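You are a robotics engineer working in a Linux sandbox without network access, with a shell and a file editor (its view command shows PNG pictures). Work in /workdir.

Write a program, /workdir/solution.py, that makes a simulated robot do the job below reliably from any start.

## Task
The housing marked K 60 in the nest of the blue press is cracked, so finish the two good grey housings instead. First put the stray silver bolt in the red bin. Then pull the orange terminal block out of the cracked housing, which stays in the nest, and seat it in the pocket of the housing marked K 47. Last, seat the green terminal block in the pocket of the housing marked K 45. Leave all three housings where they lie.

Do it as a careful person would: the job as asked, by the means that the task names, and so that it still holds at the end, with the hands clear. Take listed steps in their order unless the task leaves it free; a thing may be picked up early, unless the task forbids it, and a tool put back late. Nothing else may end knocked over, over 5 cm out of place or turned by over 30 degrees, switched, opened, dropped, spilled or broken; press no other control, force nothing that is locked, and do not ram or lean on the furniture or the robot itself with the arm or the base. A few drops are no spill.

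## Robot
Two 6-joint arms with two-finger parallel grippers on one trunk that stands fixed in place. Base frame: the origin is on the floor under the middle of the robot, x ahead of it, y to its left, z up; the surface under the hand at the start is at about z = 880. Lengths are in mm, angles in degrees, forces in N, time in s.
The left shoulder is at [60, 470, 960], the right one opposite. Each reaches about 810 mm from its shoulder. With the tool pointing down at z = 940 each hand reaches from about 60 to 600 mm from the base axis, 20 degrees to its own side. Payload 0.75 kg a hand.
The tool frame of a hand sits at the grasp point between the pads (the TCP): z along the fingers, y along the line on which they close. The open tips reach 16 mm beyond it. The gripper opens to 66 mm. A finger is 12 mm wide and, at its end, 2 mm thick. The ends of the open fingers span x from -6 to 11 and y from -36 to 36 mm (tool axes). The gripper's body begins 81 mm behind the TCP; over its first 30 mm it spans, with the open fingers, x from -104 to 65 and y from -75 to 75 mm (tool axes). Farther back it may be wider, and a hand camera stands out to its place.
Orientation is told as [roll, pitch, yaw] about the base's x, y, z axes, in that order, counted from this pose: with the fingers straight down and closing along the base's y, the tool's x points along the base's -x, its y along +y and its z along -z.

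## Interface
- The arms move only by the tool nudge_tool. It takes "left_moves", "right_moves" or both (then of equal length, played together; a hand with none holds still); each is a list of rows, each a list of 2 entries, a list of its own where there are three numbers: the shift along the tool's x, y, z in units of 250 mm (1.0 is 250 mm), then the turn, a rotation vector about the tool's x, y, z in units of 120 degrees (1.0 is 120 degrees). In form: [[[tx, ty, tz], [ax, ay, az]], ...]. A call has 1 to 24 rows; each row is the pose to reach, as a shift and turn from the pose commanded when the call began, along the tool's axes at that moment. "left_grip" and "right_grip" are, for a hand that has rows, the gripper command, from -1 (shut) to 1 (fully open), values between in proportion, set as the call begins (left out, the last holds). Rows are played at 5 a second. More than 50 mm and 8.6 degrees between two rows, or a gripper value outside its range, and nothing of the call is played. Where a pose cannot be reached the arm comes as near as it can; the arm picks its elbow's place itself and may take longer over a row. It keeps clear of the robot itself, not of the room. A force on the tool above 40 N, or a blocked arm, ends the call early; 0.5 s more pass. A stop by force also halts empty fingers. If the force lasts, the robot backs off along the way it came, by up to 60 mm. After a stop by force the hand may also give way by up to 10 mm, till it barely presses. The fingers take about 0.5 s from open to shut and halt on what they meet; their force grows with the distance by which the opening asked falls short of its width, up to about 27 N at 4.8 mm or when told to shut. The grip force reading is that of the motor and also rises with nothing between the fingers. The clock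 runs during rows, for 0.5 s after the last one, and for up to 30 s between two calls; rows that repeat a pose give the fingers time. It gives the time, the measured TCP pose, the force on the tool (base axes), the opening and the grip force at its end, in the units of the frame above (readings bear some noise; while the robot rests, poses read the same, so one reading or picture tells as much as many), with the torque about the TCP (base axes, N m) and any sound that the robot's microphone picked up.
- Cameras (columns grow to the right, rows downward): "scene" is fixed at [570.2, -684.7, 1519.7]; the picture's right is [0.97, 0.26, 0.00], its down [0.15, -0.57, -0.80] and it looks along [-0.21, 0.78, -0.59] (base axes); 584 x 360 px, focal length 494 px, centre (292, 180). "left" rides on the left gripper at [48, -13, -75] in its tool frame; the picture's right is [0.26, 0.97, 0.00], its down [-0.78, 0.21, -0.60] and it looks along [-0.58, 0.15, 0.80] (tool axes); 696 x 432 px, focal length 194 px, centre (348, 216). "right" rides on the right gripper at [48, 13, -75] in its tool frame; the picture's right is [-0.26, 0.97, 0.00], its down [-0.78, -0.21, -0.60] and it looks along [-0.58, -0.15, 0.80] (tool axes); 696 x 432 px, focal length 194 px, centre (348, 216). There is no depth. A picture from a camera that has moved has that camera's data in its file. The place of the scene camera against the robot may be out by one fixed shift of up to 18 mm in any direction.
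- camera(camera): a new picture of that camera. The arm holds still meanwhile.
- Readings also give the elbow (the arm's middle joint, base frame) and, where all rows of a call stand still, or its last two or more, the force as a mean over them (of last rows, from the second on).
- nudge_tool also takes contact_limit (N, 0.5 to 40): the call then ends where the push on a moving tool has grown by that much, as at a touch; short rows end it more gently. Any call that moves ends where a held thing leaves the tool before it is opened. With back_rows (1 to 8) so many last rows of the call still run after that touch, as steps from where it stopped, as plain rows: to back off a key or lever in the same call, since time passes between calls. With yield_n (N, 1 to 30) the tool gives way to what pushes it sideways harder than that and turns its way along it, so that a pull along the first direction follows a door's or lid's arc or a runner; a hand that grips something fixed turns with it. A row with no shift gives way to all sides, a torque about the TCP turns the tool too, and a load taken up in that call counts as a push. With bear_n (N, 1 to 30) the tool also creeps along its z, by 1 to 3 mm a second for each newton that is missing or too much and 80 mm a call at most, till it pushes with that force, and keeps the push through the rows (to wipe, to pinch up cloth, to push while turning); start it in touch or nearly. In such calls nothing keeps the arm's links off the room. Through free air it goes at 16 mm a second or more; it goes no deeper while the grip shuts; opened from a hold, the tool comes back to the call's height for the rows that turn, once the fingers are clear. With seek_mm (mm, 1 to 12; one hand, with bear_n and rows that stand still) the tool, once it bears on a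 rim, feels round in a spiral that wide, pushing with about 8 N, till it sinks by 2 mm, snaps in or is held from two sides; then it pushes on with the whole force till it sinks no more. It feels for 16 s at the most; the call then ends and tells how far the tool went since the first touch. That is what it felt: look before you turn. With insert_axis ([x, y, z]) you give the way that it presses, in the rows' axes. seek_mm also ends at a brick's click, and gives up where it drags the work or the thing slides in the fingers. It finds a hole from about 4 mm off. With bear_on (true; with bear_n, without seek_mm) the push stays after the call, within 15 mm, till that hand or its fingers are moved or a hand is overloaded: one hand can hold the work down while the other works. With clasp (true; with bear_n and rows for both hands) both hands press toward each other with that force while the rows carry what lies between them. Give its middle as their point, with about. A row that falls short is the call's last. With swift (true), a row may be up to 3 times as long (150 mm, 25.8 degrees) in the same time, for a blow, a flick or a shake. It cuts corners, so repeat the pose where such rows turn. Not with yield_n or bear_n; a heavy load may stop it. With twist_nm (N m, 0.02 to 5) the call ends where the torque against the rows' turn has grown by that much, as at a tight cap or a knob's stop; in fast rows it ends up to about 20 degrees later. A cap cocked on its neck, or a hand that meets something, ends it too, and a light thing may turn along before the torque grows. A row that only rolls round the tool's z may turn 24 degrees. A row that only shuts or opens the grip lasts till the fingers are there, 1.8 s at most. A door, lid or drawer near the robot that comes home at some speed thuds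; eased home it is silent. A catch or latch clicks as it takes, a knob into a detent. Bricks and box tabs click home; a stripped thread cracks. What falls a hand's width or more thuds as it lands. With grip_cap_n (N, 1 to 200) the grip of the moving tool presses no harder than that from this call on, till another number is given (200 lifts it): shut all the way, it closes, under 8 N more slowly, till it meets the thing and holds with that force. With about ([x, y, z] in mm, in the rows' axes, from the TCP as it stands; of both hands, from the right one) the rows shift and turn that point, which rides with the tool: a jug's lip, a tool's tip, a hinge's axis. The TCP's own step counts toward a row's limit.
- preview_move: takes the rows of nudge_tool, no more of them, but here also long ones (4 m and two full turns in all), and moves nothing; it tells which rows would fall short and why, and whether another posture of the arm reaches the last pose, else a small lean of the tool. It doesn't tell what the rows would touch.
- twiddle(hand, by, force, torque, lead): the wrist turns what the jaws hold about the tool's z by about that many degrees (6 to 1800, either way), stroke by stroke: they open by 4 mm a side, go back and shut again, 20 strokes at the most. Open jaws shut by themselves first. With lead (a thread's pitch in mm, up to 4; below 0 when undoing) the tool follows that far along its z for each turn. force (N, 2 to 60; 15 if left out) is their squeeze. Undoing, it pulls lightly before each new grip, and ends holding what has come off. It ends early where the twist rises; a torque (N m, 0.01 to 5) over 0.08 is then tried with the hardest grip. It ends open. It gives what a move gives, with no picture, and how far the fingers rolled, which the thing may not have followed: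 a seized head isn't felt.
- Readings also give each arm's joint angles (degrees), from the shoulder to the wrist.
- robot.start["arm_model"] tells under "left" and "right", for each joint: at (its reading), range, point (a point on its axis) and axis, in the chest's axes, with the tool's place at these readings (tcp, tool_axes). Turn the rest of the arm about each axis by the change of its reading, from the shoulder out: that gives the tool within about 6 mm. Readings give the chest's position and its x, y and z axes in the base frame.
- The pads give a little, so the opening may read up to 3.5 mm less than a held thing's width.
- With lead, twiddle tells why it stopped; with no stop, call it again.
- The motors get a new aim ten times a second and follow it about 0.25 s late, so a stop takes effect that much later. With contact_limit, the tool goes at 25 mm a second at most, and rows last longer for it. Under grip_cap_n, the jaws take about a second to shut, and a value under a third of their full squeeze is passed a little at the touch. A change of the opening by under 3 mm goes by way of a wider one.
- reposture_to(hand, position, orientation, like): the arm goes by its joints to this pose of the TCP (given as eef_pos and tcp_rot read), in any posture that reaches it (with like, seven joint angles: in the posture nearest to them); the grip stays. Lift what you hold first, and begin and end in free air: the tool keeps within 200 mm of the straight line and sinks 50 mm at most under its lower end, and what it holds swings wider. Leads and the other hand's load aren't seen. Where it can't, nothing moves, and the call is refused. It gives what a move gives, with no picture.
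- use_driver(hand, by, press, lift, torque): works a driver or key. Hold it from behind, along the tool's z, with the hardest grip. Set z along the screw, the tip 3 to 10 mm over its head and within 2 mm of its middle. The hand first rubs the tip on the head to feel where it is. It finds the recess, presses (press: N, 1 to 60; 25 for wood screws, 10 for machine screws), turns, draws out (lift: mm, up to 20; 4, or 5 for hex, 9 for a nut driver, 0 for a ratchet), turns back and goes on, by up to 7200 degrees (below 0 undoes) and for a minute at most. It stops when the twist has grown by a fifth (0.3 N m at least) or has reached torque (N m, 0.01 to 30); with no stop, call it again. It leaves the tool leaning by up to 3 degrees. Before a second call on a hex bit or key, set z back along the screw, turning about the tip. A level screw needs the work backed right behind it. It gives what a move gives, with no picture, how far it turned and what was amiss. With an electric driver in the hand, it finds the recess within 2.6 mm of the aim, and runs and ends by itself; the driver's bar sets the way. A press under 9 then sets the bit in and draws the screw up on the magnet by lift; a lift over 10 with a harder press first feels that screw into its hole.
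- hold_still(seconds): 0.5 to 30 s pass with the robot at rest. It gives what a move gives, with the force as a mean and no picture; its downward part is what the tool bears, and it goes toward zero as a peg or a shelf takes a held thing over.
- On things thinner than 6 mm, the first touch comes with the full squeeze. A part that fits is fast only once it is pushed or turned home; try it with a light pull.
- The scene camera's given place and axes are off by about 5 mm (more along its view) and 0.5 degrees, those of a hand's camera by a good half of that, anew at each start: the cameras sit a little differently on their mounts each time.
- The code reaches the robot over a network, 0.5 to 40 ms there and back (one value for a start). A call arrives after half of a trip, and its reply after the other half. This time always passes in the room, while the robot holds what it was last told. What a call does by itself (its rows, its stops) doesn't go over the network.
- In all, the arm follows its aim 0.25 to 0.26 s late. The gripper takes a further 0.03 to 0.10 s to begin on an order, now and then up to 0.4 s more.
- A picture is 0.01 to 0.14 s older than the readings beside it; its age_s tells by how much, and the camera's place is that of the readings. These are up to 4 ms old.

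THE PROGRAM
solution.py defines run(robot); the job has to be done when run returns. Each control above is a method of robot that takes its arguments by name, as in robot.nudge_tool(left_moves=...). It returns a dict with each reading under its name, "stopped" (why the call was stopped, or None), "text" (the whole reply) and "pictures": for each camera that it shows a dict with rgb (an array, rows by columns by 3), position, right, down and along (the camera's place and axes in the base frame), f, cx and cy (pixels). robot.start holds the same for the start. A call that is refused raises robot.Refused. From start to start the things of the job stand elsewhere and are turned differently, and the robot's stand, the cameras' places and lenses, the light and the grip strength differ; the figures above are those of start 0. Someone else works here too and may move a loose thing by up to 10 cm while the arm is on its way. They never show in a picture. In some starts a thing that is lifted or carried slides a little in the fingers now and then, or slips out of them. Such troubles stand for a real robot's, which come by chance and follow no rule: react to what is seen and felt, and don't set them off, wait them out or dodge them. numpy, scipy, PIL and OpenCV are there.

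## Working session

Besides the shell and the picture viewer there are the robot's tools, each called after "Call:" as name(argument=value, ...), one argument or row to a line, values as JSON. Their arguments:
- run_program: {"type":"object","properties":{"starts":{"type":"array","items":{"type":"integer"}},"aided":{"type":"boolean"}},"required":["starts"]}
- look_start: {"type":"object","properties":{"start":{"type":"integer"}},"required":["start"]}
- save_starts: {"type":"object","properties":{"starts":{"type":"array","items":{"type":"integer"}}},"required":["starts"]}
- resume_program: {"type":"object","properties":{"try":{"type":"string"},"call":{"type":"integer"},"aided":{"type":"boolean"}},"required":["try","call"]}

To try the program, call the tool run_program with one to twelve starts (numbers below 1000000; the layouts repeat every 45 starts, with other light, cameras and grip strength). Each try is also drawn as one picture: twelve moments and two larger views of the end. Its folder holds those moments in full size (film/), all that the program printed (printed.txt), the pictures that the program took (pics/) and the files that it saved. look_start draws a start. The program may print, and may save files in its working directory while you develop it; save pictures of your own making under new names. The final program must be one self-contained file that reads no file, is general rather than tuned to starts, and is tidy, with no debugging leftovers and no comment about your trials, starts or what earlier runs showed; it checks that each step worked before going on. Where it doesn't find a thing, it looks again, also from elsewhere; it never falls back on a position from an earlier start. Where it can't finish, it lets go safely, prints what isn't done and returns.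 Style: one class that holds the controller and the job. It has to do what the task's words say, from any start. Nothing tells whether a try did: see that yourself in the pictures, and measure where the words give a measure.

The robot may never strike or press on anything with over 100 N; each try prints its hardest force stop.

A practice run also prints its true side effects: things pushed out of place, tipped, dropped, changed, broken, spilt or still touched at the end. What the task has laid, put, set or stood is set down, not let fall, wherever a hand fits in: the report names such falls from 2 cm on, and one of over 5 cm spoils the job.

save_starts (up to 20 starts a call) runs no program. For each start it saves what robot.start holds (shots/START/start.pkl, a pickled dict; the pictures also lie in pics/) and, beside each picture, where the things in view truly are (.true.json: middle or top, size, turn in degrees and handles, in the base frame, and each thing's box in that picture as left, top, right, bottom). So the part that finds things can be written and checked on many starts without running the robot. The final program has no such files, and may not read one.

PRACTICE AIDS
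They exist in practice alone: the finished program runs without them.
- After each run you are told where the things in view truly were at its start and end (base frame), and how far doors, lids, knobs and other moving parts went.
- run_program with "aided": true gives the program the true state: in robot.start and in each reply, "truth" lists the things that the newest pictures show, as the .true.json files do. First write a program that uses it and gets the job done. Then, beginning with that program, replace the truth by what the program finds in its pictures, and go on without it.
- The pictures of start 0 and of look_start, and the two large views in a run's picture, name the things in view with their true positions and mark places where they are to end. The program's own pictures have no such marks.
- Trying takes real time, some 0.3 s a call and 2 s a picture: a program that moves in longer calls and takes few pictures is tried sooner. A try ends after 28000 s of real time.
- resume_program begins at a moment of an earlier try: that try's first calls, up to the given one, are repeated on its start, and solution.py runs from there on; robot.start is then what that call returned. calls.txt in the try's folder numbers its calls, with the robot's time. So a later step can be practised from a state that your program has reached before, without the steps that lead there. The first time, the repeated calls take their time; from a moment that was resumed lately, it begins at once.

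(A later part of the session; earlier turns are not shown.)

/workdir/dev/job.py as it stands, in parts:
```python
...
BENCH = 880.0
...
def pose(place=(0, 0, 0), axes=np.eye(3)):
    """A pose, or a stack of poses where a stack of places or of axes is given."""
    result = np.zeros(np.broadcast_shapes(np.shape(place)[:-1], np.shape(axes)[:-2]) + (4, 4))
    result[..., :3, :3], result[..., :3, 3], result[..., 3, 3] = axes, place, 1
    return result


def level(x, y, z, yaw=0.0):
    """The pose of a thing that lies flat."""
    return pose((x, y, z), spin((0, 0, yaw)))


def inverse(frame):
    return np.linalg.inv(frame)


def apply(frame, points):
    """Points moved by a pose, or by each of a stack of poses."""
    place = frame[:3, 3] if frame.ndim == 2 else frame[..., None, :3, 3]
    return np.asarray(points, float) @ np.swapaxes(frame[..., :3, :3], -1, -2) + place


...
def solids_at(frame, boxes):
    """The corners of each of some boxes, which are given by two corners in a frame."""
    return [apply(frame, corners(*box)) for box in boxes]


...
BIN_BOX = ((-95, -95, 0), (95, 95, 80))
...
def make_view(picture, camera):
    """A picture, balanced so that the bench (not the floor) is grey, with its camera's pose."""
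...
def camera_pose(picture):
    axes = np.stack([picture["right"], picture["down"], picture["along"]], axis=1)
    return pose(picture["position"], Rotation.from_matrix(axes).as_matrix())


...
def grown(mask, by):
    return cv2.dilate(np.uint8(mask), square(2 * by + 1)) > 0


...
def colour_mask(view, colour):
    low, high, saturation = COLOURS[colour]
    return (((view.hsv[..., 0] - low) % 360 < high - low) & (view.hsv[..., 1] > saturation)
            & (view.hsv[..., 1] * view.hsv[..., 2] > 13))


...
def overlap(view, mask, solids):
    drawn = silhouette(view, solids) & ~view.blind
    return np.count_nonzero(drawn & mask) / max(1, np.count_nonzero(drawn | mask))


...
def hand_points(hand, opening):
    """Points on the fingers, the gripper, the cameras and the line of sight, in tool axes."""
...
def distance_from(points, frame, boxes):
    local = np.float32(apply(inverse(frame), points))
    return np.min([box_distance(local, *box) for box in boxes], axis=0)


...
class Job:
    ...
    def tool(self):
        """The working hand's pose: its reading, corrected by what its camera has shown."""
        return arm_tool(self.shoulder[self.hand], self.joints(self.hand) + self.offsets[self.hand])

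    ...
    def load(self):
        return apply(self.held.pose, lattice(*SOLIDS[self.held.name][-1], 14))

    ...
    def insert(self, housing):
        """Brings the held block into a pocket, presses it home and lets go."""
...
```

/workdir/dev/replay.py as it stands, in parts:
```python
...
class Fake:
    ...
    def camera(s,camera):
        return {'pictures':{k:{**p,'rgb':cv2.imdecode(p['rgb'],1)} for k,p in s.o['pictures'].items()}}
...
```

Call:
run_program(
  starts=[1001,2027,3033,4051,5064,6083,7093,8113,9139,42,43,44],
)

```text
start 1001: the program ran to its end; ended at 227 s after 171 calls; force stops 0; side effects: none; picture: runs/039_start1001/film.png
truly, at the start (base frame, mm): bolt middle [424.0, -60.0, 899.0], turned -118.0 degrees; red reject bin middle [395.0, 98.0, 920.0], turned -82.0 degrees; terminal block middle [658.0, 72.0, 931.0], turned -90.0 degrees; K 47 pocket top [418.0, -109.0, 888.0], turned -90.0 degrees; terminal block middle [595.0, 161.0, 893.0], turned -37.0 degrees; K 45 pocket top [541.0, 356.0, 888.0], turned 116.0 degrees; switch housing middle [430.0, -131.0, 892.0], turned -90.0 degrees; switch housing middle [520.0, 370.0, 892.0], turned 116.0 degrees; press lever middle [679.0, 68.0, 1196.0], turned to -0.0 degrees (shut 0.0, open 70.0); press ram middle [684.0, 23.0, 1074.0], slid to -0.0 (shut -1.0, open 52.0)
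truly, at the end (base frame, mm): bolt middle [382.0, 113.0, 893.0], turned -109.0 degrees; red reject bin middle [395.0, 98.0, 920.0], turned -82.0 degrees; terminal block middle [418.0, -108.0, 901.0], turned -90.0 degrees; K 47 pocket top [419.0, -108.0, 888.0], turned -90.0 degrees; terminal block middle [541.0, 356.0, 901.0], turned 116.0 degrees; K 45 pocket top [541.0, 356.0, 888.0], turned 116.0 degrees; switch housing middle [520.0, 370.0, 892.0], turned 116.0 degrees; test fixture clamp middle [638.0, -413.0, 1064.0], turned to 0.0 degrees (shut 90.0, open 0.0); test fixture tilting table middle [693.0, -387.0, 1010.0], turned to 0.0 degrees (shut 0.0, open 65.0); switch housing middle [431.0, -130.0, 892.0], turned -90.0 degrees
truly, parts that move: press lever turns from 0 (shut) to 70 (open) degrees: -0 at the start, -0 to -0 on the way, -0 at the end; press ram slides from -1 (shut) to 52 (open) mm: -0 at the start, -0 to -0 on the way, -0 at the end; test fixture tilting table turns from 0 (shut) to 65 (open) degrees: 0 at the start, 0 to 0 on the way, 0 at the end; marking die slides from 0 (shut) to 11 (open) mm: -0 at the start, -0 to -0 on the way, -0 at the end; test fixture clamp spindle slides from 0 (shut) to 8 (open) mm: 0 at the start, 0 to 0 on the way, 0 at the end; test fixture clamp turns from 90 (shut) to 0 (open) degrees: 0 at the start, 0 to 0 on the way, 0 at the end
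Setback: green: not where it was
The job is done.

start 2027: the program ran to its end; ended at 322 s after 240 calls; force stops 0; side effects: none; picture: runs/039_start2027/film.png
truly, at the start (base frame, mm): bolt middle [424.0, -160.0, 899.0], turned -118.0 degrees; red reject bin middle [430.0, -11.0, 920.0], turned -84.0 degrees; terminal block middle [658.0, -28.0, 931.0], turned -90.0 degrees; K 47 pocket top [418.0, -209.0, 888.0], turned -90.0 degrees; terminal block middle [652.0, 161.0, 893.0], turned -23.0 degrees; K 45 pocket top [453.0, 299.0, 888.0], turned -169.0 degrees; switch housing middle [430.0, -231.0, 892.0], turned -90.0 degrees; switch housing middle [434.0, 283.0, 892.0], turned -169.0 degrees; press lever middle [679.0, -32.0, 1196.0], turned to -0.0 degrees (shut 0.0, open 70.0); press ram middle [684.0, -77.0, 1074.0], slid to -0.0 (shut -1.0, open 52.0)
truly, at the end (base frame, mm): bolt middle [469.0, 40.0, 893.0], turned -111.0 degrees; red reject bin middle [480.0, 26.0, 920.0], turned -84.0 degrees; terminal block middle [419.0, -208.0, 901.0], turned -90.0 degrees; K 47 pocket top [419.0, -209.0, 888.0], turned -90.0 degrees; terminal block middle [455.0, 297.0, 901.0], turned -170.0 degrees; K 45 pocket top [454.0, 298.0, 888.0], turned -170.0 degrees; switch housing middle [435.0, 282.0, 892.0], turned -170.0 degrees; test fixture clamp middle [638.0, -513.0, 1064.0], turned to 0.0 degrees (shut 90.0, open 0.0); switch housing middle [431.0, -231.0, 892.0], turned -90.0 degrees; test fixture tilting table middle [693.0, -487.0, 1010.0], turned to 0.0 degrees (shut 0.0, open 65.0)
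truly, parts that move: press lever turns from 0 (shut) to 70 (open) degrees: -0 at the start, -0 to -0 on the way, -0 at the end; press ram slides from -1 (shut) to 52 (open) mm: -0 at the start, -0 to -0 on the way, -0 at the end; test fixture clamp turns from 90 (shut) to 0 (open) degrees: 0 at the start, 0 to 0 on the way, 0 at the end; test fixture tilting table turns from 0 (shut) to 65 (open) degrees: 0 at the start, 0 to 0 on the way, 0 at the end; marking die slides from 0 (shut) to 11 (open) mm: -0 at the start, -0 to -0 on the way, -0 at the end
The job is done.

start 3033: the program ran to its end; ended at 260 s after 181 calls; force stops 0; side effects: none; picture: runs/039_start3033/film.png
truly, at the start (base frame, mm): bolt middle [424.0, -160.0, 899.0], turned -118.0 degrees; red reject bin middle [436.0, 79.0, 920.0], turned 18.0 degrees; terminal block middle [658.0, -28.0, 931.0], turned -90.0 degrees; K 47 pocket top [418.0, -209.0, 888.0], turned -90.0 degrees; terminal block middle [624.0, 118.0, 893.0], turned 61.0 degrees; K 45 pocket top [386.0, 303.0, 888.0], turned -145.0 degrees; switch housing middle [375.0, 281.0, 892.0], turned -145.0 degrees; switch housing middle [430.0, -231.0, 892.0], turned -90.0 degrees; press lever middle [679.0, -32.0, 1196.0], turned to -0.0 degrees (shut 0.0, open 70.0); press ram middle [684.0, -77.0, 1074.0], slid to -0.0 (shut -1.0, open 52.0)
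truly, at the end (base frame, mm): bolt middle [468.0, 48.0, 892.0], turned 20.0 degrees; red reject bin middle [436.0, 81.0, 920.0], turned 19.0 degrees; terminal block middle [420.0, -209.0, 901.0], turned -90.0 degrees; K 47 pocket top [419.0, -209.0, 888.0], turned -90.0 degrees; terminal block middle [386.0, 304.0, 901.0], turned -145.0 degrees; K 45 pocket top [386.0, 304.0, 888.0], turned -145.0 degrees; switch housing middle [375.0, 281.0, 892.0], turned -145.0 degrees; test fixture clamp middle [638.0, -513.0, 1064.0], turned to 0.0 degrees (shut 90.0, open 0.0); test fixture clamp spindle middle [638.0, -498.0, 1044.0], slid to 0.0 (shut 0.0, open 8.0); switch housing middle [431.0, -231.0, 892.0], turned -90.0 degrees; test fixture tilting table middle [693.0, -487.0, 1010.0], turned to 0.0 degrees (shut 0.0, open 65.0)
truly, parts that move: press lever turns from 0 (shut) to 70 (open) degrees: -0 at the start, -0 to -0 on the way, -0 at the end; press ram slides from -1 (shut) to 52 (open) mm: -0 at the start, -0 to -0 on the way, -0 at the end; test fixture clamp turns from 90 (shut) to 0 (open) degrees: 0 at the start, 0 to 0 on the way, 0 at the end; test fixture tilting table turns from 0 (shut) to 65 (open) degrees: 0 at the start, 0 to 0 on the way, 0 at the end; marking die slides from 0 (shut) to 11 (open) mm: -0 at the start, -0 to -0 on the way, -0 at the end; test fixture clamp spindle slides from 0 (shut) to 8 (open) mm: 0 at the start, 0 to 0 on the way, 0 at the end
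The job is done.

start 4051: the program ran to its end; ended at 238 s after 175 calls; force stops 0; side effects: none; picture: runs/039_start4051/film.png
truly, at the start (base frame, mm): bolt middle [424.0, -260.0, 899.0], turned -118.0 degrees; red reject bin middle [331.0, -65.0, 920.0], turned 131.0 degrees; terminal block middle [658.0, -128.0, 931.0], turned -90.0 degrees; K 47 pocket top [418.0, -309.0, 888.0], turned -90.0 degrees; terminal block middle [642.0, 45.0, 893.0], turned -56.0 degrees; K 45 pocket top [486.0, 170.0, 888.0], turned 10.0 degrees; switch housing middle [430.0, -331.0, 892.0], turned -90.0 degrees; switch housing middle [506.0, 186.0, 892.0], turned 10.0 degrees; press lever middle [679.0, -132.0, 1196.0], turned to -0.0 degrees (shut 0.0, open 70.0); press ram middle [684.0, -177.0, 1074.0], slid to -0.0 (shut -1.0, open 52.0)
truly, at the end (base frame, mm): bolt middle [338.0, -73.0, 892.0], turned -76.0 degrees; red reject bin middle [331.0, -65.0, 920.0], turned 131.0 degrees; terminal block middle [419.0, -310.0, 901.0], turned -89.0 degrees; K 47 pocket top [419.0, -311.0, 888.0], turned -89.0 degrees; terminal block middle [487.0, 169.0, 901.0], turned 10.0 degrees; K 45 pocket top [487.0, 170.0, 888.0], turned 10.0 degrees; switch housing middle [431.0, -333.0, 892.0], turned -89.0 degrees; test fixture clamp middle [638.0, -613.0, 1064.0], turned to 0.0 degrees (shut 90.0, open 0.0); test fixture tilting table middle [693.0, -587.0, 1010.0], turned to 0.0 degrees (shut 0.0, open 65.0); switch housing middle [507.0, 186.0, 892.0], turned 10.0 degrees
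truly, parts that move: press lever turns from 0 (shut) to 70 (open) degrees: -0 at the start, -0 to -0 on the way, -0 at the end; press ram slides from -1 (shut) to 52 (open) mm: -0 at the start, -0 to -0 on the way, -0 at the end; test fixture clamp turns from 90 (shut) to 0 (open) degrees: 0 at the start, 0 to 0 on the way, 0 at the end; test fixture tilting table turns from 0 (shut) to 65 (open) degrees: 0 at the start, 0 to 0 on the way, 0 at the end; marking die slides from 0 (shut) to 11 (open) mm: -0 at the start, -0 to -0 on the way, -0 at the end; test fixture clamp spindle slides from 0 (shut) to 8 (open) mm: 0 at the start, 0 to 0 on the way, 0 at the end
The job is done.

start 5064: the program ran to its end; ended at 261 s after 197 calls; force stops 0; side effects: none; picture: runs/039_start5064/film.png
truly, at the start (base frame, mm): bolt middle [424.0, -210.0, 899.0], turned -118.0 degrees; red reject bin middle [325.0, -93.0, 920.0], turned 178.0 degrees; terminal block middle [658.0, -78.0, 931.0], turned -90.0 degrees; K 47 pocket top [418.0, -259.0, 888.0], turned -90.0 degrees; terminal block middle [517.0, 26.0, 893.0], turned 151.0 degrees; K 45 pocket top [307.0, 201.0, 888.0], turned -77.0 degrees; switch housing middle [324.0, 182.0, 892.0], turned -77.0 degrees; switch housing middle [430.0, -281.0, 892.0], turned -90.0 degrees; press ram middle [684.0, -127.0, 1074.0], slid to -0.0 (shut -1.0, open 52.0); press lever middle [679.0, -82.0, 1196.0], turned to -0.0 degrees (shut 0.0, open 70.0); cracked housing middle [670.0, -100.0, 922.0], turned -90.0 degrees
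truly, at the end (base frame, mm): bolt middle [322.0, -98.0, 892.0], turned -119.0 degrees; red reject bin middle [324.0, -94.0, 920.0], turned 178.0 degrees; terminal block middle [418.0, -259.0, 901.0], turned -90.0 degrees; K 47 pocket top [418.0, -259.0, 888.0], turned -90.0 degrees; terminal block middle [307.0, 202.0, 901.0], turned -77.0 degrees; K 45 pocket top [307.0, 201.0, 888.0], turned -77.0 degrees; switch housing middle [430.0, -281.0, 892.0], turned -90.0 degrees; test fixture clamp middle [638.0, -563.0, 1064.0], turned to 0.0 degrees (shut 90.0, open 0.0); switch housing middle [324.0, 182.0, 892.0], turned -77.0 degrees; test fixture tilting table middle [693.0, -537.0, 1010.0], turned to 0.0 degrees (shut 0.0, open 65.0)
truly, parts that move: press ram slides from -1 (shut) to 52 (open) mm: -0 at the start, -0 to -0 on the way, -0 at the end; press lever turns from 0 (shut) to 70 (open) degrees: -0 at the start, -0 to -0 on the way, -0 at the end; test fixture clamp turns from 90 (shut) to 0 (open) degrees: 0 at the start, 0 to 0 on the way, 0 at the end; test fixture tilting table turns from 0 (shut) to 65 (open) degrees: 0 at the start, 0 to 0 on the way, 0 at the end; marking die slides from 0 (shut) to 11 (open) mm: -0 at the start, -0 to -0 on the way, -0 at the end; test fixture clamp spindle slides from 0 (shut) to 8 (open) mm: 0 at the start, 0 to 0 on the way, 0 at the end; test fixture clamp pad slides from 0 (shut) to 3 (open) mm: -0 at the start, -0 to -0 on the way, -0 at the end
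Setback: orange: not where it was
The job is done.

start 6083: the program ran to its end; ended at 198 s after 148 calls; force stops 0; side effects: none; picture: runs/039_start6083/film.png
truly, at the start (base frame, mm): bolt middle [424.0, -210.0, 899.0], turned -118.0 degrees; red reject bin middle [355.0, -64.0, 920.0], turned 144.0 degrees; terminal block middle [658.0, -78.0, 931.0], turned -90.0 degrees; K 47 pocket top [418.0, -259.0, 888.0], turned -90.0 degrees; terminal block middle [524.0, 159.0, 893.0], turned 9.0 degrees; K 45 pocket top [375.0, 171.0, 888.0], turned -55.0 degrees; switch housing middle [397.0, 160.0, 892.0], turned -55.0 degrees; switch housing middle [430.0, -281.0, 892.0], turned -90.0 degrees; press ram middle [684.0, -127.0, 1074.0], slid to -0.0 (shut -1.0, open 52.0); press lever middle [679.0, -82.0, 1196.0], turned to -0.0 degrees (shut 0.0, open 70.0); cracked housing middle [670.0, -100.0, 922.0], turned -90.0 degrees
truly, at the end (base frame, mm): bolt middle [349.0, -17.0, 892.0], turned -153.0 degrees; red reject bin middle [358.0, -13.0, 920.0], turned 144.0 degrees; terminal block middle [420.0, -258.0, 901.0], turned -90.0 degrees; K 47 pocket top [420.0, -259.0, 888.0], turned -90.0 degrees; terminal block middle [375.0, 172.0, 901.0], turned -55.0 degrees; K 45 pocket top [375.0, 171.0, 888.0], turned -55.0 degrees; switch housing middle [431.0, -281.0, 892.0], turned -90.0 degrees; test fixture clamp middle [638.0, -563.0, 1064.0], turned to 0.0 degrees (shut 90.0, open 0.0); test fixture tilting table middle [693.0, -537.0, 1010.0], turned to 0.0 degrees (shut 0.0, open 65.0); switch housing middle [397.0, 160.0, 892.0], turned -55.0 degrees
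truly, parts that move: press ram slides from -1 (shut) to 52 (open) mm: -0 at the start, -0 to -0 on the way, -0 at the end; press lever turns from 0 (shut) to 70 (open) degrees: -0 at the start, -0 to -0 on the way, -0 at the end; test fixture clamp turns from 90 (shut) to 0 (open) degrees: 0 at the start, 0 to 0 on the way, 0 at the end; test fixture tilting table turns from 0 (shut) to 65 (open) degrees: 0 at the start, 0 to 0 on the way, 0 at the end; marking die slides from 0 (shut) to 11 (open) mm: -0 at the start, -0 to -0 on the way, -0 at the end
The job is done.

start 7093: the program ran to its end; ended at 197 s after 146 calls; force stops 0; side effects: none; picture: runs/039_start7093/film.png
truly, at the start (base frame, mm): bolt middle [424.0, -210.0, 899.0], turned -118.0 degrees; red reject bin middle [323.0, -80.0, 920.0], turned -92.0 degrees; terminal block middle [658.0, -78.0, 931.0], turned -90.0 degrees; K 47 pocket top [418.0, -259.0, 888.0], turned -90.0 degrees; terminal block middle [602.0, 263.0, 893.0], turned -27.0 degrees; K 45 pocket top [542.0, 118.0, 888.0], turned -39.0 degrees; switch housing middle [430.0, -281.0, 892.0], turned -90.0 degrees; switch housing middle [567.0, 114.0, 892.0], turned -39.0 degrees; press lever middle [679.0, -82.0, 1196.0], turned to -0.0 degrees (shut 0.0, open 70.0); press ram middle [684.0, -127.0, 1074.0], slid to -0.0 (shut -1.0, open 52.0)
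truly, at the end (base frame, mm): bolt middle [372.0, -80.0, 892.0], turned -122.0 degrees; red reject bin middle [377.0, -63.0, 920.0], turned -92.0 degrees; terminal block middle [420.0, -258.0, 901.0], turned -90.0 degrees; K 47 pocket top [419.0, -258.0, 888.0], turned -90.0 degrees; terminal block middle [544.0, 117.0, 901.0], turned -39.0 degrees; K 45 pocket top [544.0, 117.0, 888.0], turned -39.0 degrees; switch housing middle [431.0, -280.0, 892.0], turned -90.0 degrees; test fixture clamp middle [638.0, -563.0, 1064.0], turned to 0.0 degrees (shut 90.0, open 0.0); test fixture tilting table middle [693.0, -537.0, 1010.0], turned to 0.0 degrees (shut 0.0, open 65.0)
truly, parts that move: press lever turns from 0 (shut) to 70 (open) degrees: -0 at the start, -0 to -0 on the way, -0 at the end; press ram slides from -1 (shut) to 52 (open) mm: -0 at the start, -0 to -0 on the way, -0 at the end; test fixture clamp turns from 90 (shut) to 0 (open) degrees: 0 at the start, 0 to 0 on the way, 0 at the end; test fixture tilting table turns from 0 (shut) to 65 (open) degrees: 0 at the start, 0 to 0 on the way, 0 at the end; marking die slides from 0 (shut) to 11 (open) mm: -0 at the start, -0 to -0 on the way, -0 at the end; test fixture clamp spindle slides from 0 (shut) to 8 (open) mm: 0 at the start, 0 to 0 on the way, 0 at the end; test fixture clamp pad slides from 0 (shut) to 3 (open) mm: -0 at the start, -0 to -0 on the way, -0 at the end
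The job is done.

start 8113: the program ran to its end; ended at 267 s after 184 calls; force stops 0; side effects: none; picture: runs/039_start8113/film.png
truly, at the start (base frame, mm): bolt middle [424.0, -260.0, 899.0], turned -118.0 degrees; red reject bin middle [351.0, -98.0, 920.0], turned -89.0 degrees; terminal block middle [658.0, -128.0, 931.0], turned -90.0 degrees; K 47 pocket top [418.0, -309.0, 888.0], turned -90.0 degrees; terminal block middle [480.0, 17.0, 893.0], turned 77.0 degrees; K 45 pocket top [308.0, 100.0, 888.0], turned -39.0 degrees; switch housing middle [430.0, -331.0, 892.0], turned -90.0 degrees; switch housing middle [333.0, 95.0, 892.0], turned -39.0 degrees; press lever middle [679.0, -132.0, 1196.0], turned to -0.0 degrees (shut 0.0, open 70.0); press ram middle [684.0, -177.0, 1074.0], slid to -0.0 (shut -1.0, open 52.0)
truly, at the end (base frame, mm): bolt middle [346.0, -107.0, 889.0], turned -85.0 degrees; red reject bin middle [351.0, -98.0, 920.0], turned -89.0 degrees; terminal block middle [423.0, -311.0, 901.0], turned -91.0 degrees; K 47 pocket top [423.0, -312.0, 888.0], turned -91.0 degrees; terminal block middle [308.0, 99.0, 901.0], turned -40.0 degrees; K 45 pocket top [309.0, 100.0, 888.0], turned -39.0 degrees; switch housing middle [435.0, -335.0, 892.0], turned -91.0 degrees; test fixture clamp middle [638.0, -613.0, 1064.0], turned to 0.0 degrees (shut 90.0, open 0.0); test fixture tilting table middle [693.0, -587.0, 1010.0], turned to 0.0 degrees (shut 0.0, open 65.0); switch housing middle [333.0, 95.0, 892.0], turned -39.0 degrees
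truly, parts that move: press lever turns from 0 (shut) to 70 (open) degrees: -0 at the start, -0 to -0 on the way, -0 at the end; press ram slides from -1 (shut) to 52 (open) mm: -0 at the start, -0 to -0 on the way, -0 at the end; test fixture clamp turns from 90 (shut) to 0 (open) degrees: 0 at the start, 0 to 0 on the way, 0 at the end; test fixture tilting table turns from 0 (shut) to 65 (open) degrees: 0 at the start, 0 to 0 on the way, 0 at the end; marking die slides from 0 (shut) to 11 (open) mm: -0 at the start, -0 to -0 on the way, -0 at the end
Setback: bolt: slipped out of the fingers
Setback: bolt: no hand can get a grip
The job is done.

start 9139: the program ran to its end; ended at 248 s after 179 calls; force stops 0; side effects: none; picture: runs/039_start9139/film.png
truly, at the start (base frame, mm): bolt middle [424.0, -160.0, 899.0], turned -118.0 degrees; red reject bin middle [450.0, 2.0, 920.0], turned 90.0 degrees; terminal block middle [658.0, -28.0, 931.0], turned -90.0 degrees; K 47 pocket top [418.0, -209.0, 888.0], turned -90.0 degrees; terminal block middle [588.0, 98.0, 893.0], turned -172.0 degrees; K 45 pocket top [282.0, 237.0, 888.0], turned -63.0 degrees; switch housing middle [303.0, 223.0, 892.0], turned -63.0 degrees; switch housing middle [430.0, -231.0, 892.0], turned -90.0 degrees; press lever middle [679.0, -32.0, 1196.0], turned to -0.0 degrees (shut 0.0, open 70.0); press ram middle [684.0, -77.0, 1074.0], slid to -0.0 (shut -1.0, open 52.0)
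truly, at the end (base frame, mm): bolt middle [465.0, 10.0, 892.0], turned -118.0 degrees; red reject bin middle [451.0, 3.0, 920.0], turned 90.0 degrees; terminal block middle [419.0, -209.0, 901.0], turned -90.0 degrees; K 47 pocket top [419.0, -209.0, 888.0], turned -90.0 degrees; terminal block middle [283.0, 234.0, 901.0], turned -63.0 degrees; K 45 pocket top [283.0, 234.0, 888.0], turned -63.0 degrees; test fixture clamp middle [638.0, -513.0, 1064.0], turned to 0.0 degrees (shut 90.0, open 0.0); switch housing middle [304.0, 220.0, 892.0], turned -63.0 degrees; switch housing middle [431.0, -231.0, 892.0], turned -90.0 degrees; test fixture tilting table middle [693.0, -487.0, 1010.0], turned to 0.0 degrees (shut 0.0, open 65.0)
truly, parts that move: press lever turns from 0 (shut) to 70 (open) degrees: -0 at the start, -0 to -0 on the way, -0 at the end; press ram slides from -1 (shut) to 52 (open) mm: -0 at the start, -0 to -0 on the way, -0 at the end; test fixture clamp turns from 90 (shut) to 0 (open) degrees: 0 at the start, 0 to 0 on the way, 0 at the end; test fixture tilting table turns from 0 (shut) to 65 (open) degrees: 0 at the start, 0 to 0 on the way, 0 at the end; marking die slides from 0 (shut) to 11 (open) mm: -0 at the start, -0 to -0 on the way, -0 at the end
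The job is done.

start 42: the program ran to its end; ended at 248 s after 205 calls; force stops 0; side effects: none; picture: runs/039_start42/film.png
truly, at the start (base frame, mm): bolt middle [424.0, -60.0, 899.0], turned -118.0 degrees; red reject bin middle [293.0, 66.0, 920.0], turned -88.0 degrees; terminal block middle [658.0, 72.0, 931.0], turned -90.0 degrees; K 47 pocket top [418.0, -109.0, 888.0], turned -90.0 degrees; terminal block middle [652.0, 208.0, 893.0], turned -123.0 degrees; K 45 pocket top [429.0, 337.0, 888.0], turned -52.0 degrees; switch housing middle [430.0, -131.0, 892.0], turned -90.0 degrees; switch housing middle [452.0, 327.0, 892.0], turned -52.0 degrees; press lever middle [679.0, 68.0, 1196.0], turned to -0.0 degrees (shut 0.0, open 70.0); press ram middle [684.0, 23.0, 1074.0], slid to -0.0 (shut -1.0, open 52.0); marking die middle [684.0, 23.0, 987.0], slid to -0.0 (shut 0.0, open 11.0); cracked housing middle [670.0, 50.0, 922.0], turned -90.0 degrees
truly, at the end (base frame, mm): bolt middle [307.0, 78.0, 892.0], turned -116.0 degrees; red reject bin middle [293.0, 66.0, 920.0], turned -88.0 degrees; terminal block middle [421.0, -106.0, 901.0], turned -90.0 degrees; K 47 pocket top [421.0, -106.0, 888.0], turned -90.0 degrees; terminal block middle [431.0, 337.0, 901.0], turned -52.0 degrees; K 45 pocket top [430.0, 337.0, 888.0], turned -52.0 degrees; switch housing middle [453.0, 327.0, 892.0], turned -52.0 degrees; test fixture clamp middle [638.0, -413.0, 1064.0], turned to 0.0 degrees (shut 90.0, open 0.0); test fixture tilting table middle [693.0, -387.0, 1010.0], turned to 0.0 degrees (shut 0.0, open 65.0); switch housing middle [433.0, -128.0, 892.0], turned -90.0 degrees
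truly, parts that move: press lever turns from 0 (shut) to 70 (open) degrees: -0 at the start, -0 to -0 on the way, -0 at the end; press ram slides from -1 (shut) to 52 (open) mm: -0 at the start, -0 to -0 on the way, -0 at the end; marking die slides from 0 (shut) to 11 (open) mm: -0 at the start, -0 to -0 on the way, -0 at the end; test fixture clamp turns from 90 (shut) to 0 (open) degrees: 0 at the start, 0 to 0 on the way, 0 at the end; test fixture tilting table turns from 0 (shut) to 65 (open) degrees: 0 at the start, 0 to 0 on the way, 0 at the end
Setback: K 47: the block does not enter the pocket
The job is done.

start 43: the program ran to its end; ended at 284 s after 222 calls; force stops 0; side effects: none; picture: runs/039_start43/film.png
truly, at the start (base frame, mm): bolt middle [424.0, -210.0, 899.0], turned -118.0 degrees; red reject bin middle [454.0, -74.0, 920.0], turned -170.0 degrees; terminal block middle [658.0, -78.0, 931.0], turned -90.0 degrees; K 47 pocket top [418.0, -259.0, 888.0], turned -90.0 degrees; terminal block middle [584.0, 81.0, 893.0], turned 84.0 degrees; K 45 pocket top [413.0, 107.0, 888.0], turned 112.0 degrees; switch housing middle [393.0, 123.0, 892.0], turned 112.0 degrees; switch housing middle [430.0, -281.0, 892.0], turned -90.0 degrees; press lever middle [679.0, -82.0, 1196.0], turned to -0.0 degrees (shut 0.0, open 70.0); press ram middle [684.0, -127.0, 1074.0], slid to -0.0 (shut -1.0, open 52.0)
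truly, at the end (base frame, mm): bolt middle [474.0, -46.0, 892.0], turned -108.0 degrees; red reject bin middle [454.0, -74.0, 920.0], turned -171.0 degrees; terminal block middle [415.0, -251.0, 901.0], turned -89.0 degrees; K 47 pocket top [414.0, -251.0, 888.0], turned -89.0 degrees; terminal block middle [413.0, 108.0, 901.0], turned 112.0 degrees; K 45 pocket top [413.0, 107.0, 888.0], turned 112.0 degrees; switch housing middle [426.0, -273.0, 892.0], turned -89.0 degrees; test fixture clamp middle [638.0, -563.0, 1064.0], turned to 0.0 degrees (shut 90.0, open 0.0); test fixture tilting table middle [693.0, -537.0, 1010.0], turned to 0.0 degrees (shut 0.0, open 65.0); switch housing middle [393.0, 123.0, 892.0], turned 112.0 degrees
truly, parts that move: press lever turns from 0 (shut) to 70 (open) degrees: -0 at the start, -0 to -0 on the way, -0 at the end; press ram slides from -1 (shut) to 52 (open) mm: -0 at the start, -0 to -0 on the way, -0 at the end; test fixture clamp turns from 90 (shut) to 0 (open) degrees: 0 at the start, 0 to 0 on the way, 0 at the end; test fixture tilting table turns from 0 (shut) to 65 (open) degrees: 0 at the start, 0 to 0 on the way, 0 at the end; marking die slides from 0 (shut) to 11 (open) mm: -0 at the start, -0 to -0 on the way, -0 at the end; test fixture clamp spindle slides from 0 (shut) to 8 (open) mm: 0 at the start, 0 to 0 on the way, 0 at the end
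Setback: K 45: block and pocket are not both in sight
Setback: K 45: block and pocket are not both in sight
Setback: K 45: block and pocket are not both in sight
The job is done.

start 44: the program ran to its end; ended at 199 s after 145 calls; force stops 0; side effects: none; picture: runs/039_start44/film.png
truly, at the start (base frame, mm): bolt middle [424.0, -160.0, 899.0], turned -118.0 degrees; red reject bin middle [366.0, 17.0, 920.0], turned -6.0 degrees; terminal block middle [658.0, -28.0, 931.0], turned -90.0 degrees; K 47 pocket top [418.0, -209.0, 888.0], turned -90.0 degrees; terminal block middle [602.0, 66.0, 893.0], turned 100.0 degrees; K 45 pocket top [501.0, 235.0, 888.0], turned 78.0 degrees; switch housing middle [430.0, -231.0, 892.0], turned -90.0 degrees; switch housing middle [494.0, 259.0, 892.0], turned 78.0 degrees; press ram middle [684.0, -77.0, 1074.0], slid to -0.0 (shut -1.0, open 52.0); press lever middle [679.0, -32.0, 1196.0], turned to -0.0 degrees (shut 0.0, open 70.0)
truly, at the end (base frame, mm): bolt middle [362.0, 8.0, 892.0], turned -123.0 degrees; red reject bin middle [366.0, 17.0, 920.0], turned -6.0 degrees; terminal block middle [419.0, -209.0, 901.0], turned -90.0 degrees; K 47 pocket top [418.0, -209.0, 888.0], turned -90.0 degrees; terminal block middle [502.0, 234.0, 901.0], turned 78.0 degrees; K 45 pocket top [501.0, 235.0, 888.0], turned 78.0 degrees; test fixture clamp middle [638.0, -513.0, 1064.0], turned to 0.0 degrees (shut 90.0, open 0.0); test fixture clamp spindle middle [638.0, -498.0, 1044.0], slid to 0.0 (shut 0.0, open 8.0); switch housing middle [430.0, -231.0, 892.0], turned -90.0 degrees; switch housing middle [494.0, 259.0, 892.0], turned 78.0 degrees; test fixture tilting table middle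 [693.0, -487.0, 1010.0], turned to 0.0 degrees (shut 0.0, open 65.0)
truly, parts that move: press ram slides from -1 (shut) to 52 (open) mm: -0 at the start, -0 to -0 on the way, -0 at the end; press lever turns from 0 (shut) to 70 (open) degrees: -0 at the start, -0 to -0 on the way, -0 at the end; test fixture clamp turns from 90 (shut) to 0 (open) degrees: 0 at the start, 0 to 0 on the way, 0 at the end; test fixture tilting table turns from 0 (shut) to 65 (open) degrees: 0 at the start, 0 to 0 on the way, 0 at the end; marking die slides from 0 (shut) to 11 (open) mm: -0 at the start, -0 to -0 on the way, -0 at the end; test fixture clamp spindle slides from 0 (shut) to 8 (open) mm: 0 at the start, 0 to 0 on the way, 0 at the end
The job is done.
```

View /workdir/runs/039_start2027/film.png

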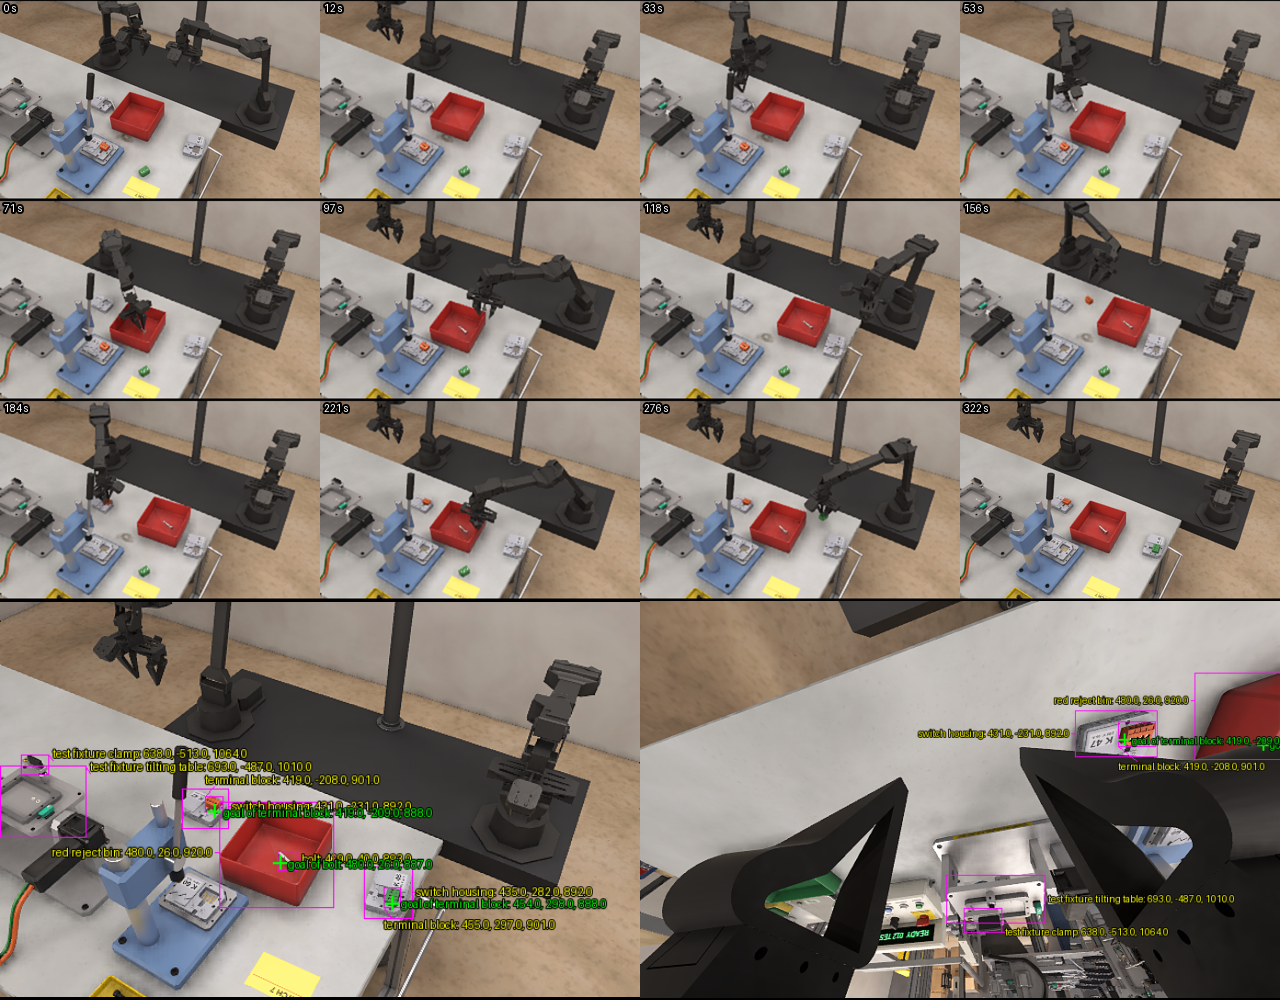

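```bash
cd /workdir; for s in 2027 6083 7093; do ls runs/039_start$s/ runs/039_start$s/film | tr '\n' ' '; echo; ls runs/039_start$s/pics | grep png | head -30 | tr '\n' ' '; echo; sed -n 1,45p runs/039_start$s/calls.txt | tr '\n' ';'; echo; done
```

```text
runs/039_start2027/: calls.txt film film.png pics printed.txt solution.py  runs/039_start2027/film: 00_0s.png 01_12s.png 02_33s.png 03_53s.png 04_71s.png 05_97s.png 06_118s.png 07_156s.png 08_184s.png 09_221s.png 10_276s.png 11_322s.png 
000_left.png 000_right.png 000_scene.png 001_scene.png 008_scene.png 011_left.png 015_right.png 017_right.png 020_right.png 024_right.png 027_right.png 029_right.png 033_right.png 035_right.png 037_right.png 039_right.png 042_right.png 047_right.png 056_right.png 059_right.png 065_left.png 069_left.png 071_left.png 073_left.png 076_left.png 078_left.png 084_left.png 091_right.png 094_right.png 096_right.png 
1 0.1 s camera;2 5.6 s nudge_tool;3 6.3 s nudge_tool;4 11.7 s nudge_tool;5 12.4 s nudge_tool;6 12.5 s camera;7 19.2 s nudge_tool;8 19.3 s camera;9 23.2 s nudge_tool;10 26.9 s nudge_tool;11 27.0 s camera;12 28.9 s nudge_tool;13 28.9 s camera;14 32.7 s nudge_tool;15 32.8 s camera;16 38.1 s nudge_tool;17 39.7 s nudge_tool;18 39.7 s camera;19 46.5 s nudge_tool;20 46.5 s camera;21 49.7 s nudge_tool;22 49.7 s camera;23 51.5 s nudge_tool;24 52.8 s nudge_tool;25 52.9 s camera;26 54.3 s nudge_tool;27 54.3 s camera;28 55.5 s nudge_tool;29 55.5 s camera;30 57.0 s nudge_tool;31 57.0 s camera;32 58.2 s nudge_tool;33 58.2 s camera;34 59.8 s nudge_tool;35 62.2 s nudge_tool;36 66.1 s nudge_tool;37 66.1 s camera;38 67.7 s nudge_tool;39 69.6 s nudge_tool;40 71.1 s nudge_tool;41 72.7 s nudge_tool;42 74.0 s nudge_tool;43 76.2 s nudge_tool;44 76.2 s camera;45 79.0 s nudge_tool;
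runs/039_start6083/: calls.txt film film.png pics printed.txt solution.py  runs/039_start6083/film: 00_0s.png 01_11s.png 02_19s.png 03_38s.png 04_56s.png 05_78s.png 06_90s.png 07_111s.png 08_133s.png 09_157s.png 10_176s.png 11_198s.png 
000_left.png 000_right.png 000_scene.png 001_scene.png 007_scene.png 010_left.png 014_right.png 016_right.png 019_right.png 023_right.png 026_right.png 029_right.png 032_right.png 034_right.png 036_right.png 038_right.png 041_right.png 046_right.png 048_right.png 057_right.png 061_right.png 063_right.png 067_right.png 069_right.png 071_right.png 073_right.png 077_right.png 090_right.png 092_right.png 096_right.png 
1 0.1 s camera;2 5.5 s nudge_tool;3 6.3 s nudge_tool;4 11.0 s nudge_tool;5 11.0 s camera;6 18.6 s nudge_tool;7 18.6 s camera;8 23.5 s nudge_tool;9 26.6 s nudge_tool;10 26.7 s camera;11 28.6 s nudge_tool;12 28.7 s camera;13 32.5 s nudge_tool;14 32.5 s camera;15 37.9 s nudge_tool;16 39.4 s nudge_tool;17 39.4 s camera;18 45.9 s nudge_tool;19 45.9 s camera;20 48.1 s nudge_tool;21 49.6 s nudge_tool;22 49.6 s camera;23 51.1 s nudge_tool;24 51.1 s camera;25 52.3 s nudge_tool;26 52.3 s camera;27 53.7 s nudge_tool;28 53.7 s camera;29 54.9 s nudge_tool;30 55.0 s camera;31 56.1 s nudge_tool;32 56.2 s camera;33 57.8 s nudge_tool;34 60.1 s nudge_tool;35 65.1 s nudge_tool;36 65.2 s camera;37 67.8 s nudge_tool;38 67.8 s camera;39 70.0 s nudge_tool;40 72.0 s nudge_tool;41 73.3 s nudge_tool;42 74.8 s nudge_tool;43 76.1 s nudge_tool;44 78.3 s nudge_tool;45 78.3 s camera;
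runs/039_start7093/: calls.txt film film.png pics printed.txt solution.py  runs/039_start7093/film: 00_0s.png 01_12s.png 02_20s.png 03_40s.png 04_59s.png 05_77s.png 06_87s.png 07_104s.png 08_126s.png 09_150s.png 10_170s.png 11_197s.png 
000_left.png 000_right.png 000_scene.png 001_scene.png 008_scene.png 011_left.png 015_right.png 018_right.png 020_right.png 024_right.png 027_right.png 029_right.png 033_right.png 035_right.png 037_right.png 040_right.png 042_right.png 047_right.png 056_right.png 060_right.png 062_right.png 066_right.png 068_right.png 070_right.png 073_right.png 076_right.png 090_right.png 092_right.png 096_right.png 098_right.png 
1 0.1 s camera;2 5.5 s nudge_tool;3 6.3 s nudge_tool;4 11.6 s nudge_tool;5 12.3 s nudge_tool;6 12.3 s camera;7 20.3 s nudge_tool;8 20.3 s camera;9 25.4 s nudge_tool;10 28.9 s nudge_tool;11 28.9 s camera;12 30.9 s nudge_tool;13 30.9 s camera;14 34.6 s nudge_tool;15 34.6 s camera;16 40.0 s nudge_tool;17 41.5 s nudge_tool;18 41.5 s camera;19 48.2 s nudge_tool;20 48.2 s camera;21 51.8 s nudge_tool;22 51.8 s camera;23 53.5 s nudge_tool;24 54.8 s nudge_tool;25 54.8 s camera;26 56.2 s nudge_tool;27 56.2 s camera;28 57.4 s nudge_tool;29 57.4 s camera;30 58.8 s nudge_tool;31 58.8 s camera;32 60.0 s nudge_tool;33 60.0 s camera;34 61.6 s nudge_tool;35 63.9 s nudge_tool;36 68.2 s nudge_tool;37 68.2 s camera;38 70.5 s nudge_tool;39 72.4 s nudge_tool;40 73.9 s nudge_tool;41 75.5 s nudge_tool;42 76.8 s nudge_tool;43 78.9 s nudge_tool;44 78.9 s camera;45 81.9 s nudge_tool;
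```

```bash
cd /workdir; cat > dev/t69.py <<'E'
import cv2,numpy as np,json,glob,os
rows=[]
for s in (2027,6083,7093):
    fs=sorted(glob.glob(f'runs/039_start{s}/pics/*_right.png'))[2:7]
    ims=[]
    for f in fs:
        im=cv2.resize(cv2.imread(f),(348,216),interpolation=cv2.INTER_AREA)
        j=f.replace('.png','.json'); p=''
        if os.path.exists(j):
            d=json.load(open(j)); p=str(np.round(d.get('position',[0])).astype(int))
        cv2.putText(im,f'{s} {os.path.basename(f)[:3]} {p}',(4,14),0,0.45,(0,255,255),1); ims.append(im)
    rows.append(np.hstack(ims))
cv2.imwrite('view/bin039.png',np.vstack(rows))
E
python dev/t69.py
```

```text
(no output)
```

View /workdir/view/bin039.png

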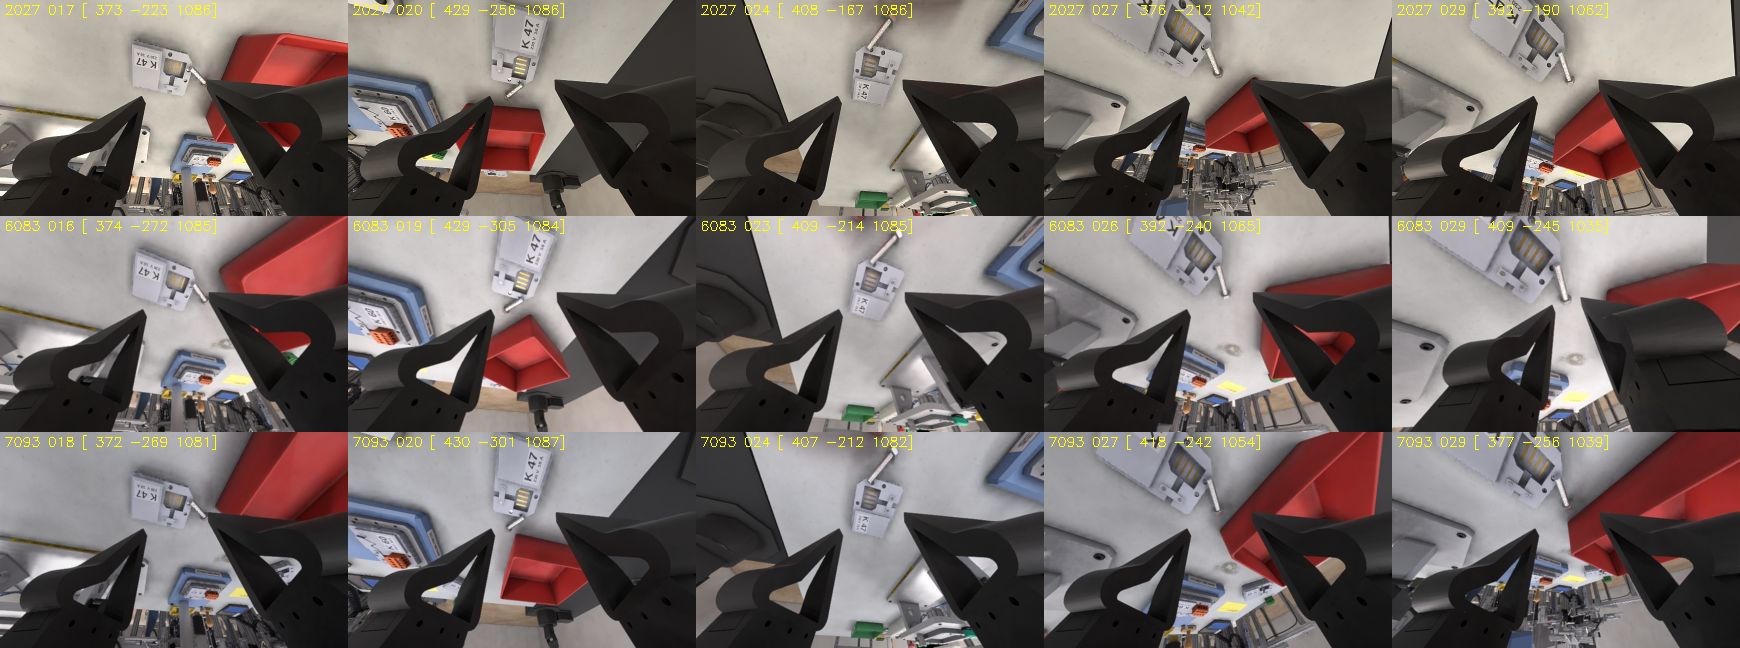

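```bash
cd /workdir; cat runs/039_start2027/pics/020_right.json; echo; cat > dev/t70.py <<'E'
import sys; sys.path.insert(0,'dev')
import cv2,numpy as np,json,glob,os
from job import *
np.set_printoptions(suppress=True,precision=0)
M=pose((48,13,-75),Rotation.from_matrix(np.array([[-0.26,0.97,0],[-0.78,-0.21,-0.6],[-0.58,-0.15,0.8]]).T).as_matrix())
for s,a,b in ((2027,(430,-11,-84),(480,26,-84)),(6083,(355,-64,144),(358,-13,144)),(7093,(323,-80,-92),(377,-63,-92))):
    print(s,'start',a,'end',b)
    for f in sorted(glob.glob(f'runs/039_start{s}/pics/*_right.png'))[1:13]:
        d=json.load(open(f.replace('.png','.json'))); d['rgb']=cv2.imread(f)[...,::-1]
        v=make_view(d,camera_pose(d)); tool=v.camera@inverse(M)
        v.blind=grown(cv2.GaussianBlur(v.rgb.max(axis=2),(0,0),2)<75,2)&~colour_mask(v,'red')
        red=colour_mask(v,'red')
        sc=[overlap(v,red,solids_at(level(p[0],p[1],BENCH,p[2]),[BIN_BOX])) for p in (a,b)]
        pts=apply(tool,hand_points('right',66))
        print('  ',os.path.basename(f)[:3],'tcp',tool[:3,3],'cover start/end %.2f %.2f'%tuple(sc),'gap of open hand to bin at its start place %.0f'%distance_from(pts,level(a[0],a[1],BENCH,a[2]),[BIN_BOX]).min())
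E
OMP_NUM_THREADS=1 python dev/t70.py
```

```text
{"position": [429.0, -255.9, 1085.5], "right": [-0.9656, -0.2597, 0.0104], "down": [-0.2031, 0.7789, 0.5934], "along": [-0.1622, 0.5708, -0.8048], "f": 194.4, "cx": 348.0, "cy": 216.0, "age_s": 0.03}
2027 start (430, -11, -84) end (480, 26, -84)
   015 tcp [ 425. -232. 1011.] cover start/end 0.86 0.21 gap of open hand to bin at its start place 97
   017 tcp [ 421. -211. 1010.] cover start/end 0.87 0.22 gap of open hand to bin at its start place 78
   020 tcp [ 416. -208. 1010.] cover start/end 0.90 0.40 gap of open hand to bin at its start place 90
   024 tcp [ 420. -216. 1011.] cover start/end 0.00 0.00 gap of open hand to bin at its start place 93
   027 tcp [ 421. -162.  981.] cover start/end 0.49 0.93 gap of open hand to bin at its start place 30
   029 tcp [ 428. -156.  986.] cover start/end 0.51 0.93 gap of open hand to bin at its start place 29
   033 tcp [ 427. -155.  955.] cover start/end 0.37 0.93 gap of open hand to bin at its start place 14
   035 tcp [ 427. -156.  930.] cover start/end 0.35 0.94 gap of open hand to bin at its start place 3
   037 tcp [ 427. -156.  914.] cover start/end 0.42 0.96 gap of open hand to bin at its start place -0
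   039 tcp [ 428. -155.  905.] cover start/end 0.48 0.97 gap of open hand to bin at its start place -2
   042 tcp [ 428. -153.  906.] cover start/end 0.54 1.00 gap of open hand to bin at its start place -2
   047 tcp [ 460.    4. 1041.] cover start/end 0.61 0.93 gap of open hand to bin at its start place 62
6083 start (355, -64, 144) end (358, -13, 144)
   014 tcp [ 424. -286. 1010.] cover start/end 0.87 0.72 gap of open hand to bin at its start place 74
   016 tcp [ 421. -259. 1010.] cover start/end 0.88 0.77 gap of open hand to bin at its start place 53
   019 tcp [ 416. -256. 1010.] cover start/end 0.88 0.74 gap of open hand to bin at its start place 82
   023 tcp [ 421. -261. 1009.] cover start/end 0.04 0.00 gap of open hand to bin at its start place 82
   026 tcp [ 430. -207.  990.] cover start/end 0.36 0.74 gap of open hand to bin at its start place 21
   029 tcp [ 435. -203.  959.] cover start/end 0.39 0.75 gap of open hand to bin at its start place 13
   032 tcp [ 429. -202.  933.] cover start/end 0.34 0.74 gap of open hand to bin at its start place 3
   034 tcp [ 430. -202.  918.] cover start/end 0.32 0.73 gap of open hand to bin at its start place 2
   036 tcp [ 431. -202.  909.] cover start/end 0.28 0.70 gap of open hand to bin at its start place 3
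   038 tcp [ 432. -202.  909.] cover start/end 0.28 0.69 gap of open hand to bin at its start place 3
   041 tcp [ 431. -201.  908.] cover start/end 0.27 0.67 gap of open hand to bin at its start place 2
   046 tcp [ 342.  -67. 1033.] cover start/end 0.49 0.88 gap of open hand to bin at its start place 55
7093 start (323, -80, -92) end (377, -63, -92)
   015 tcp [ 437. -257. 1008.] cover start/end 0.96 0.87 gap of open hand to bin at its start place 58
   018 tcp [ 423. -259. 1008.] cover start/end 0.96 0.83 gap of open hand to bin at its start place 59
   020 tcp [ 421. -257. 1009.] cover start/end 0.89 0.56 gap of open hand to bin at its start place 78
   024 tcp [ 424. -263. 1010.] cover start/end 0.00 0.00 gap of open hand to bin at its start place 79
   027 tcp [ 445. -205.  977.] cover start/end 0.70 0.86 gap of open hand to bin at its start place 8
   029 tcp [ 424. -209.  978.] cover start/end 0.80 0.91 gap of open hand to bin at its start place 9
   033 tcp [ 426. -202.  950.] cover start/end 0.82 0.91 gap of open hand to bin at its start place -3
   035 tcp [ 430. -197.  926.] cover start/end 0.78 0.89 gap of open hand to bin at its start place -11
   037 tcp [ 429. -198.  910.] cover start/end 0.72 0.88 gap of open hand to bin at its start place -12
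   040 tcp [ 428. -197.  900.] cover start/end 0.68 0.87 gap of open hand to bin at its start place -13
   042 tcp [ 429. -194.  902.] cover start/end 0.69 0.87 gap of open hand to bin at its start place -14
   047 tcp [ 366.  -75. 1042.] cover start/end 0.61 0.88 gap of open hand to bin at its start place 62
```

```bash
cd /workdir; python -c "
L=[3,5,7,9,10,14,15,16,17,19,20,22,25,27,29,31,32,33,34,36,37,38,41,0]
print([45*(300+217*i)+l for i,l in enumerate(L)])"
```

```text
[13503, 23270, 33037, 42804, 52570, 62339, 72105, 81871, 91637, 101404, 111170, 120937, 130705, 140472, 150239, 160006, 169772, 179538, 189304, 199071, 208837, 218603, 228371, 238095]
```

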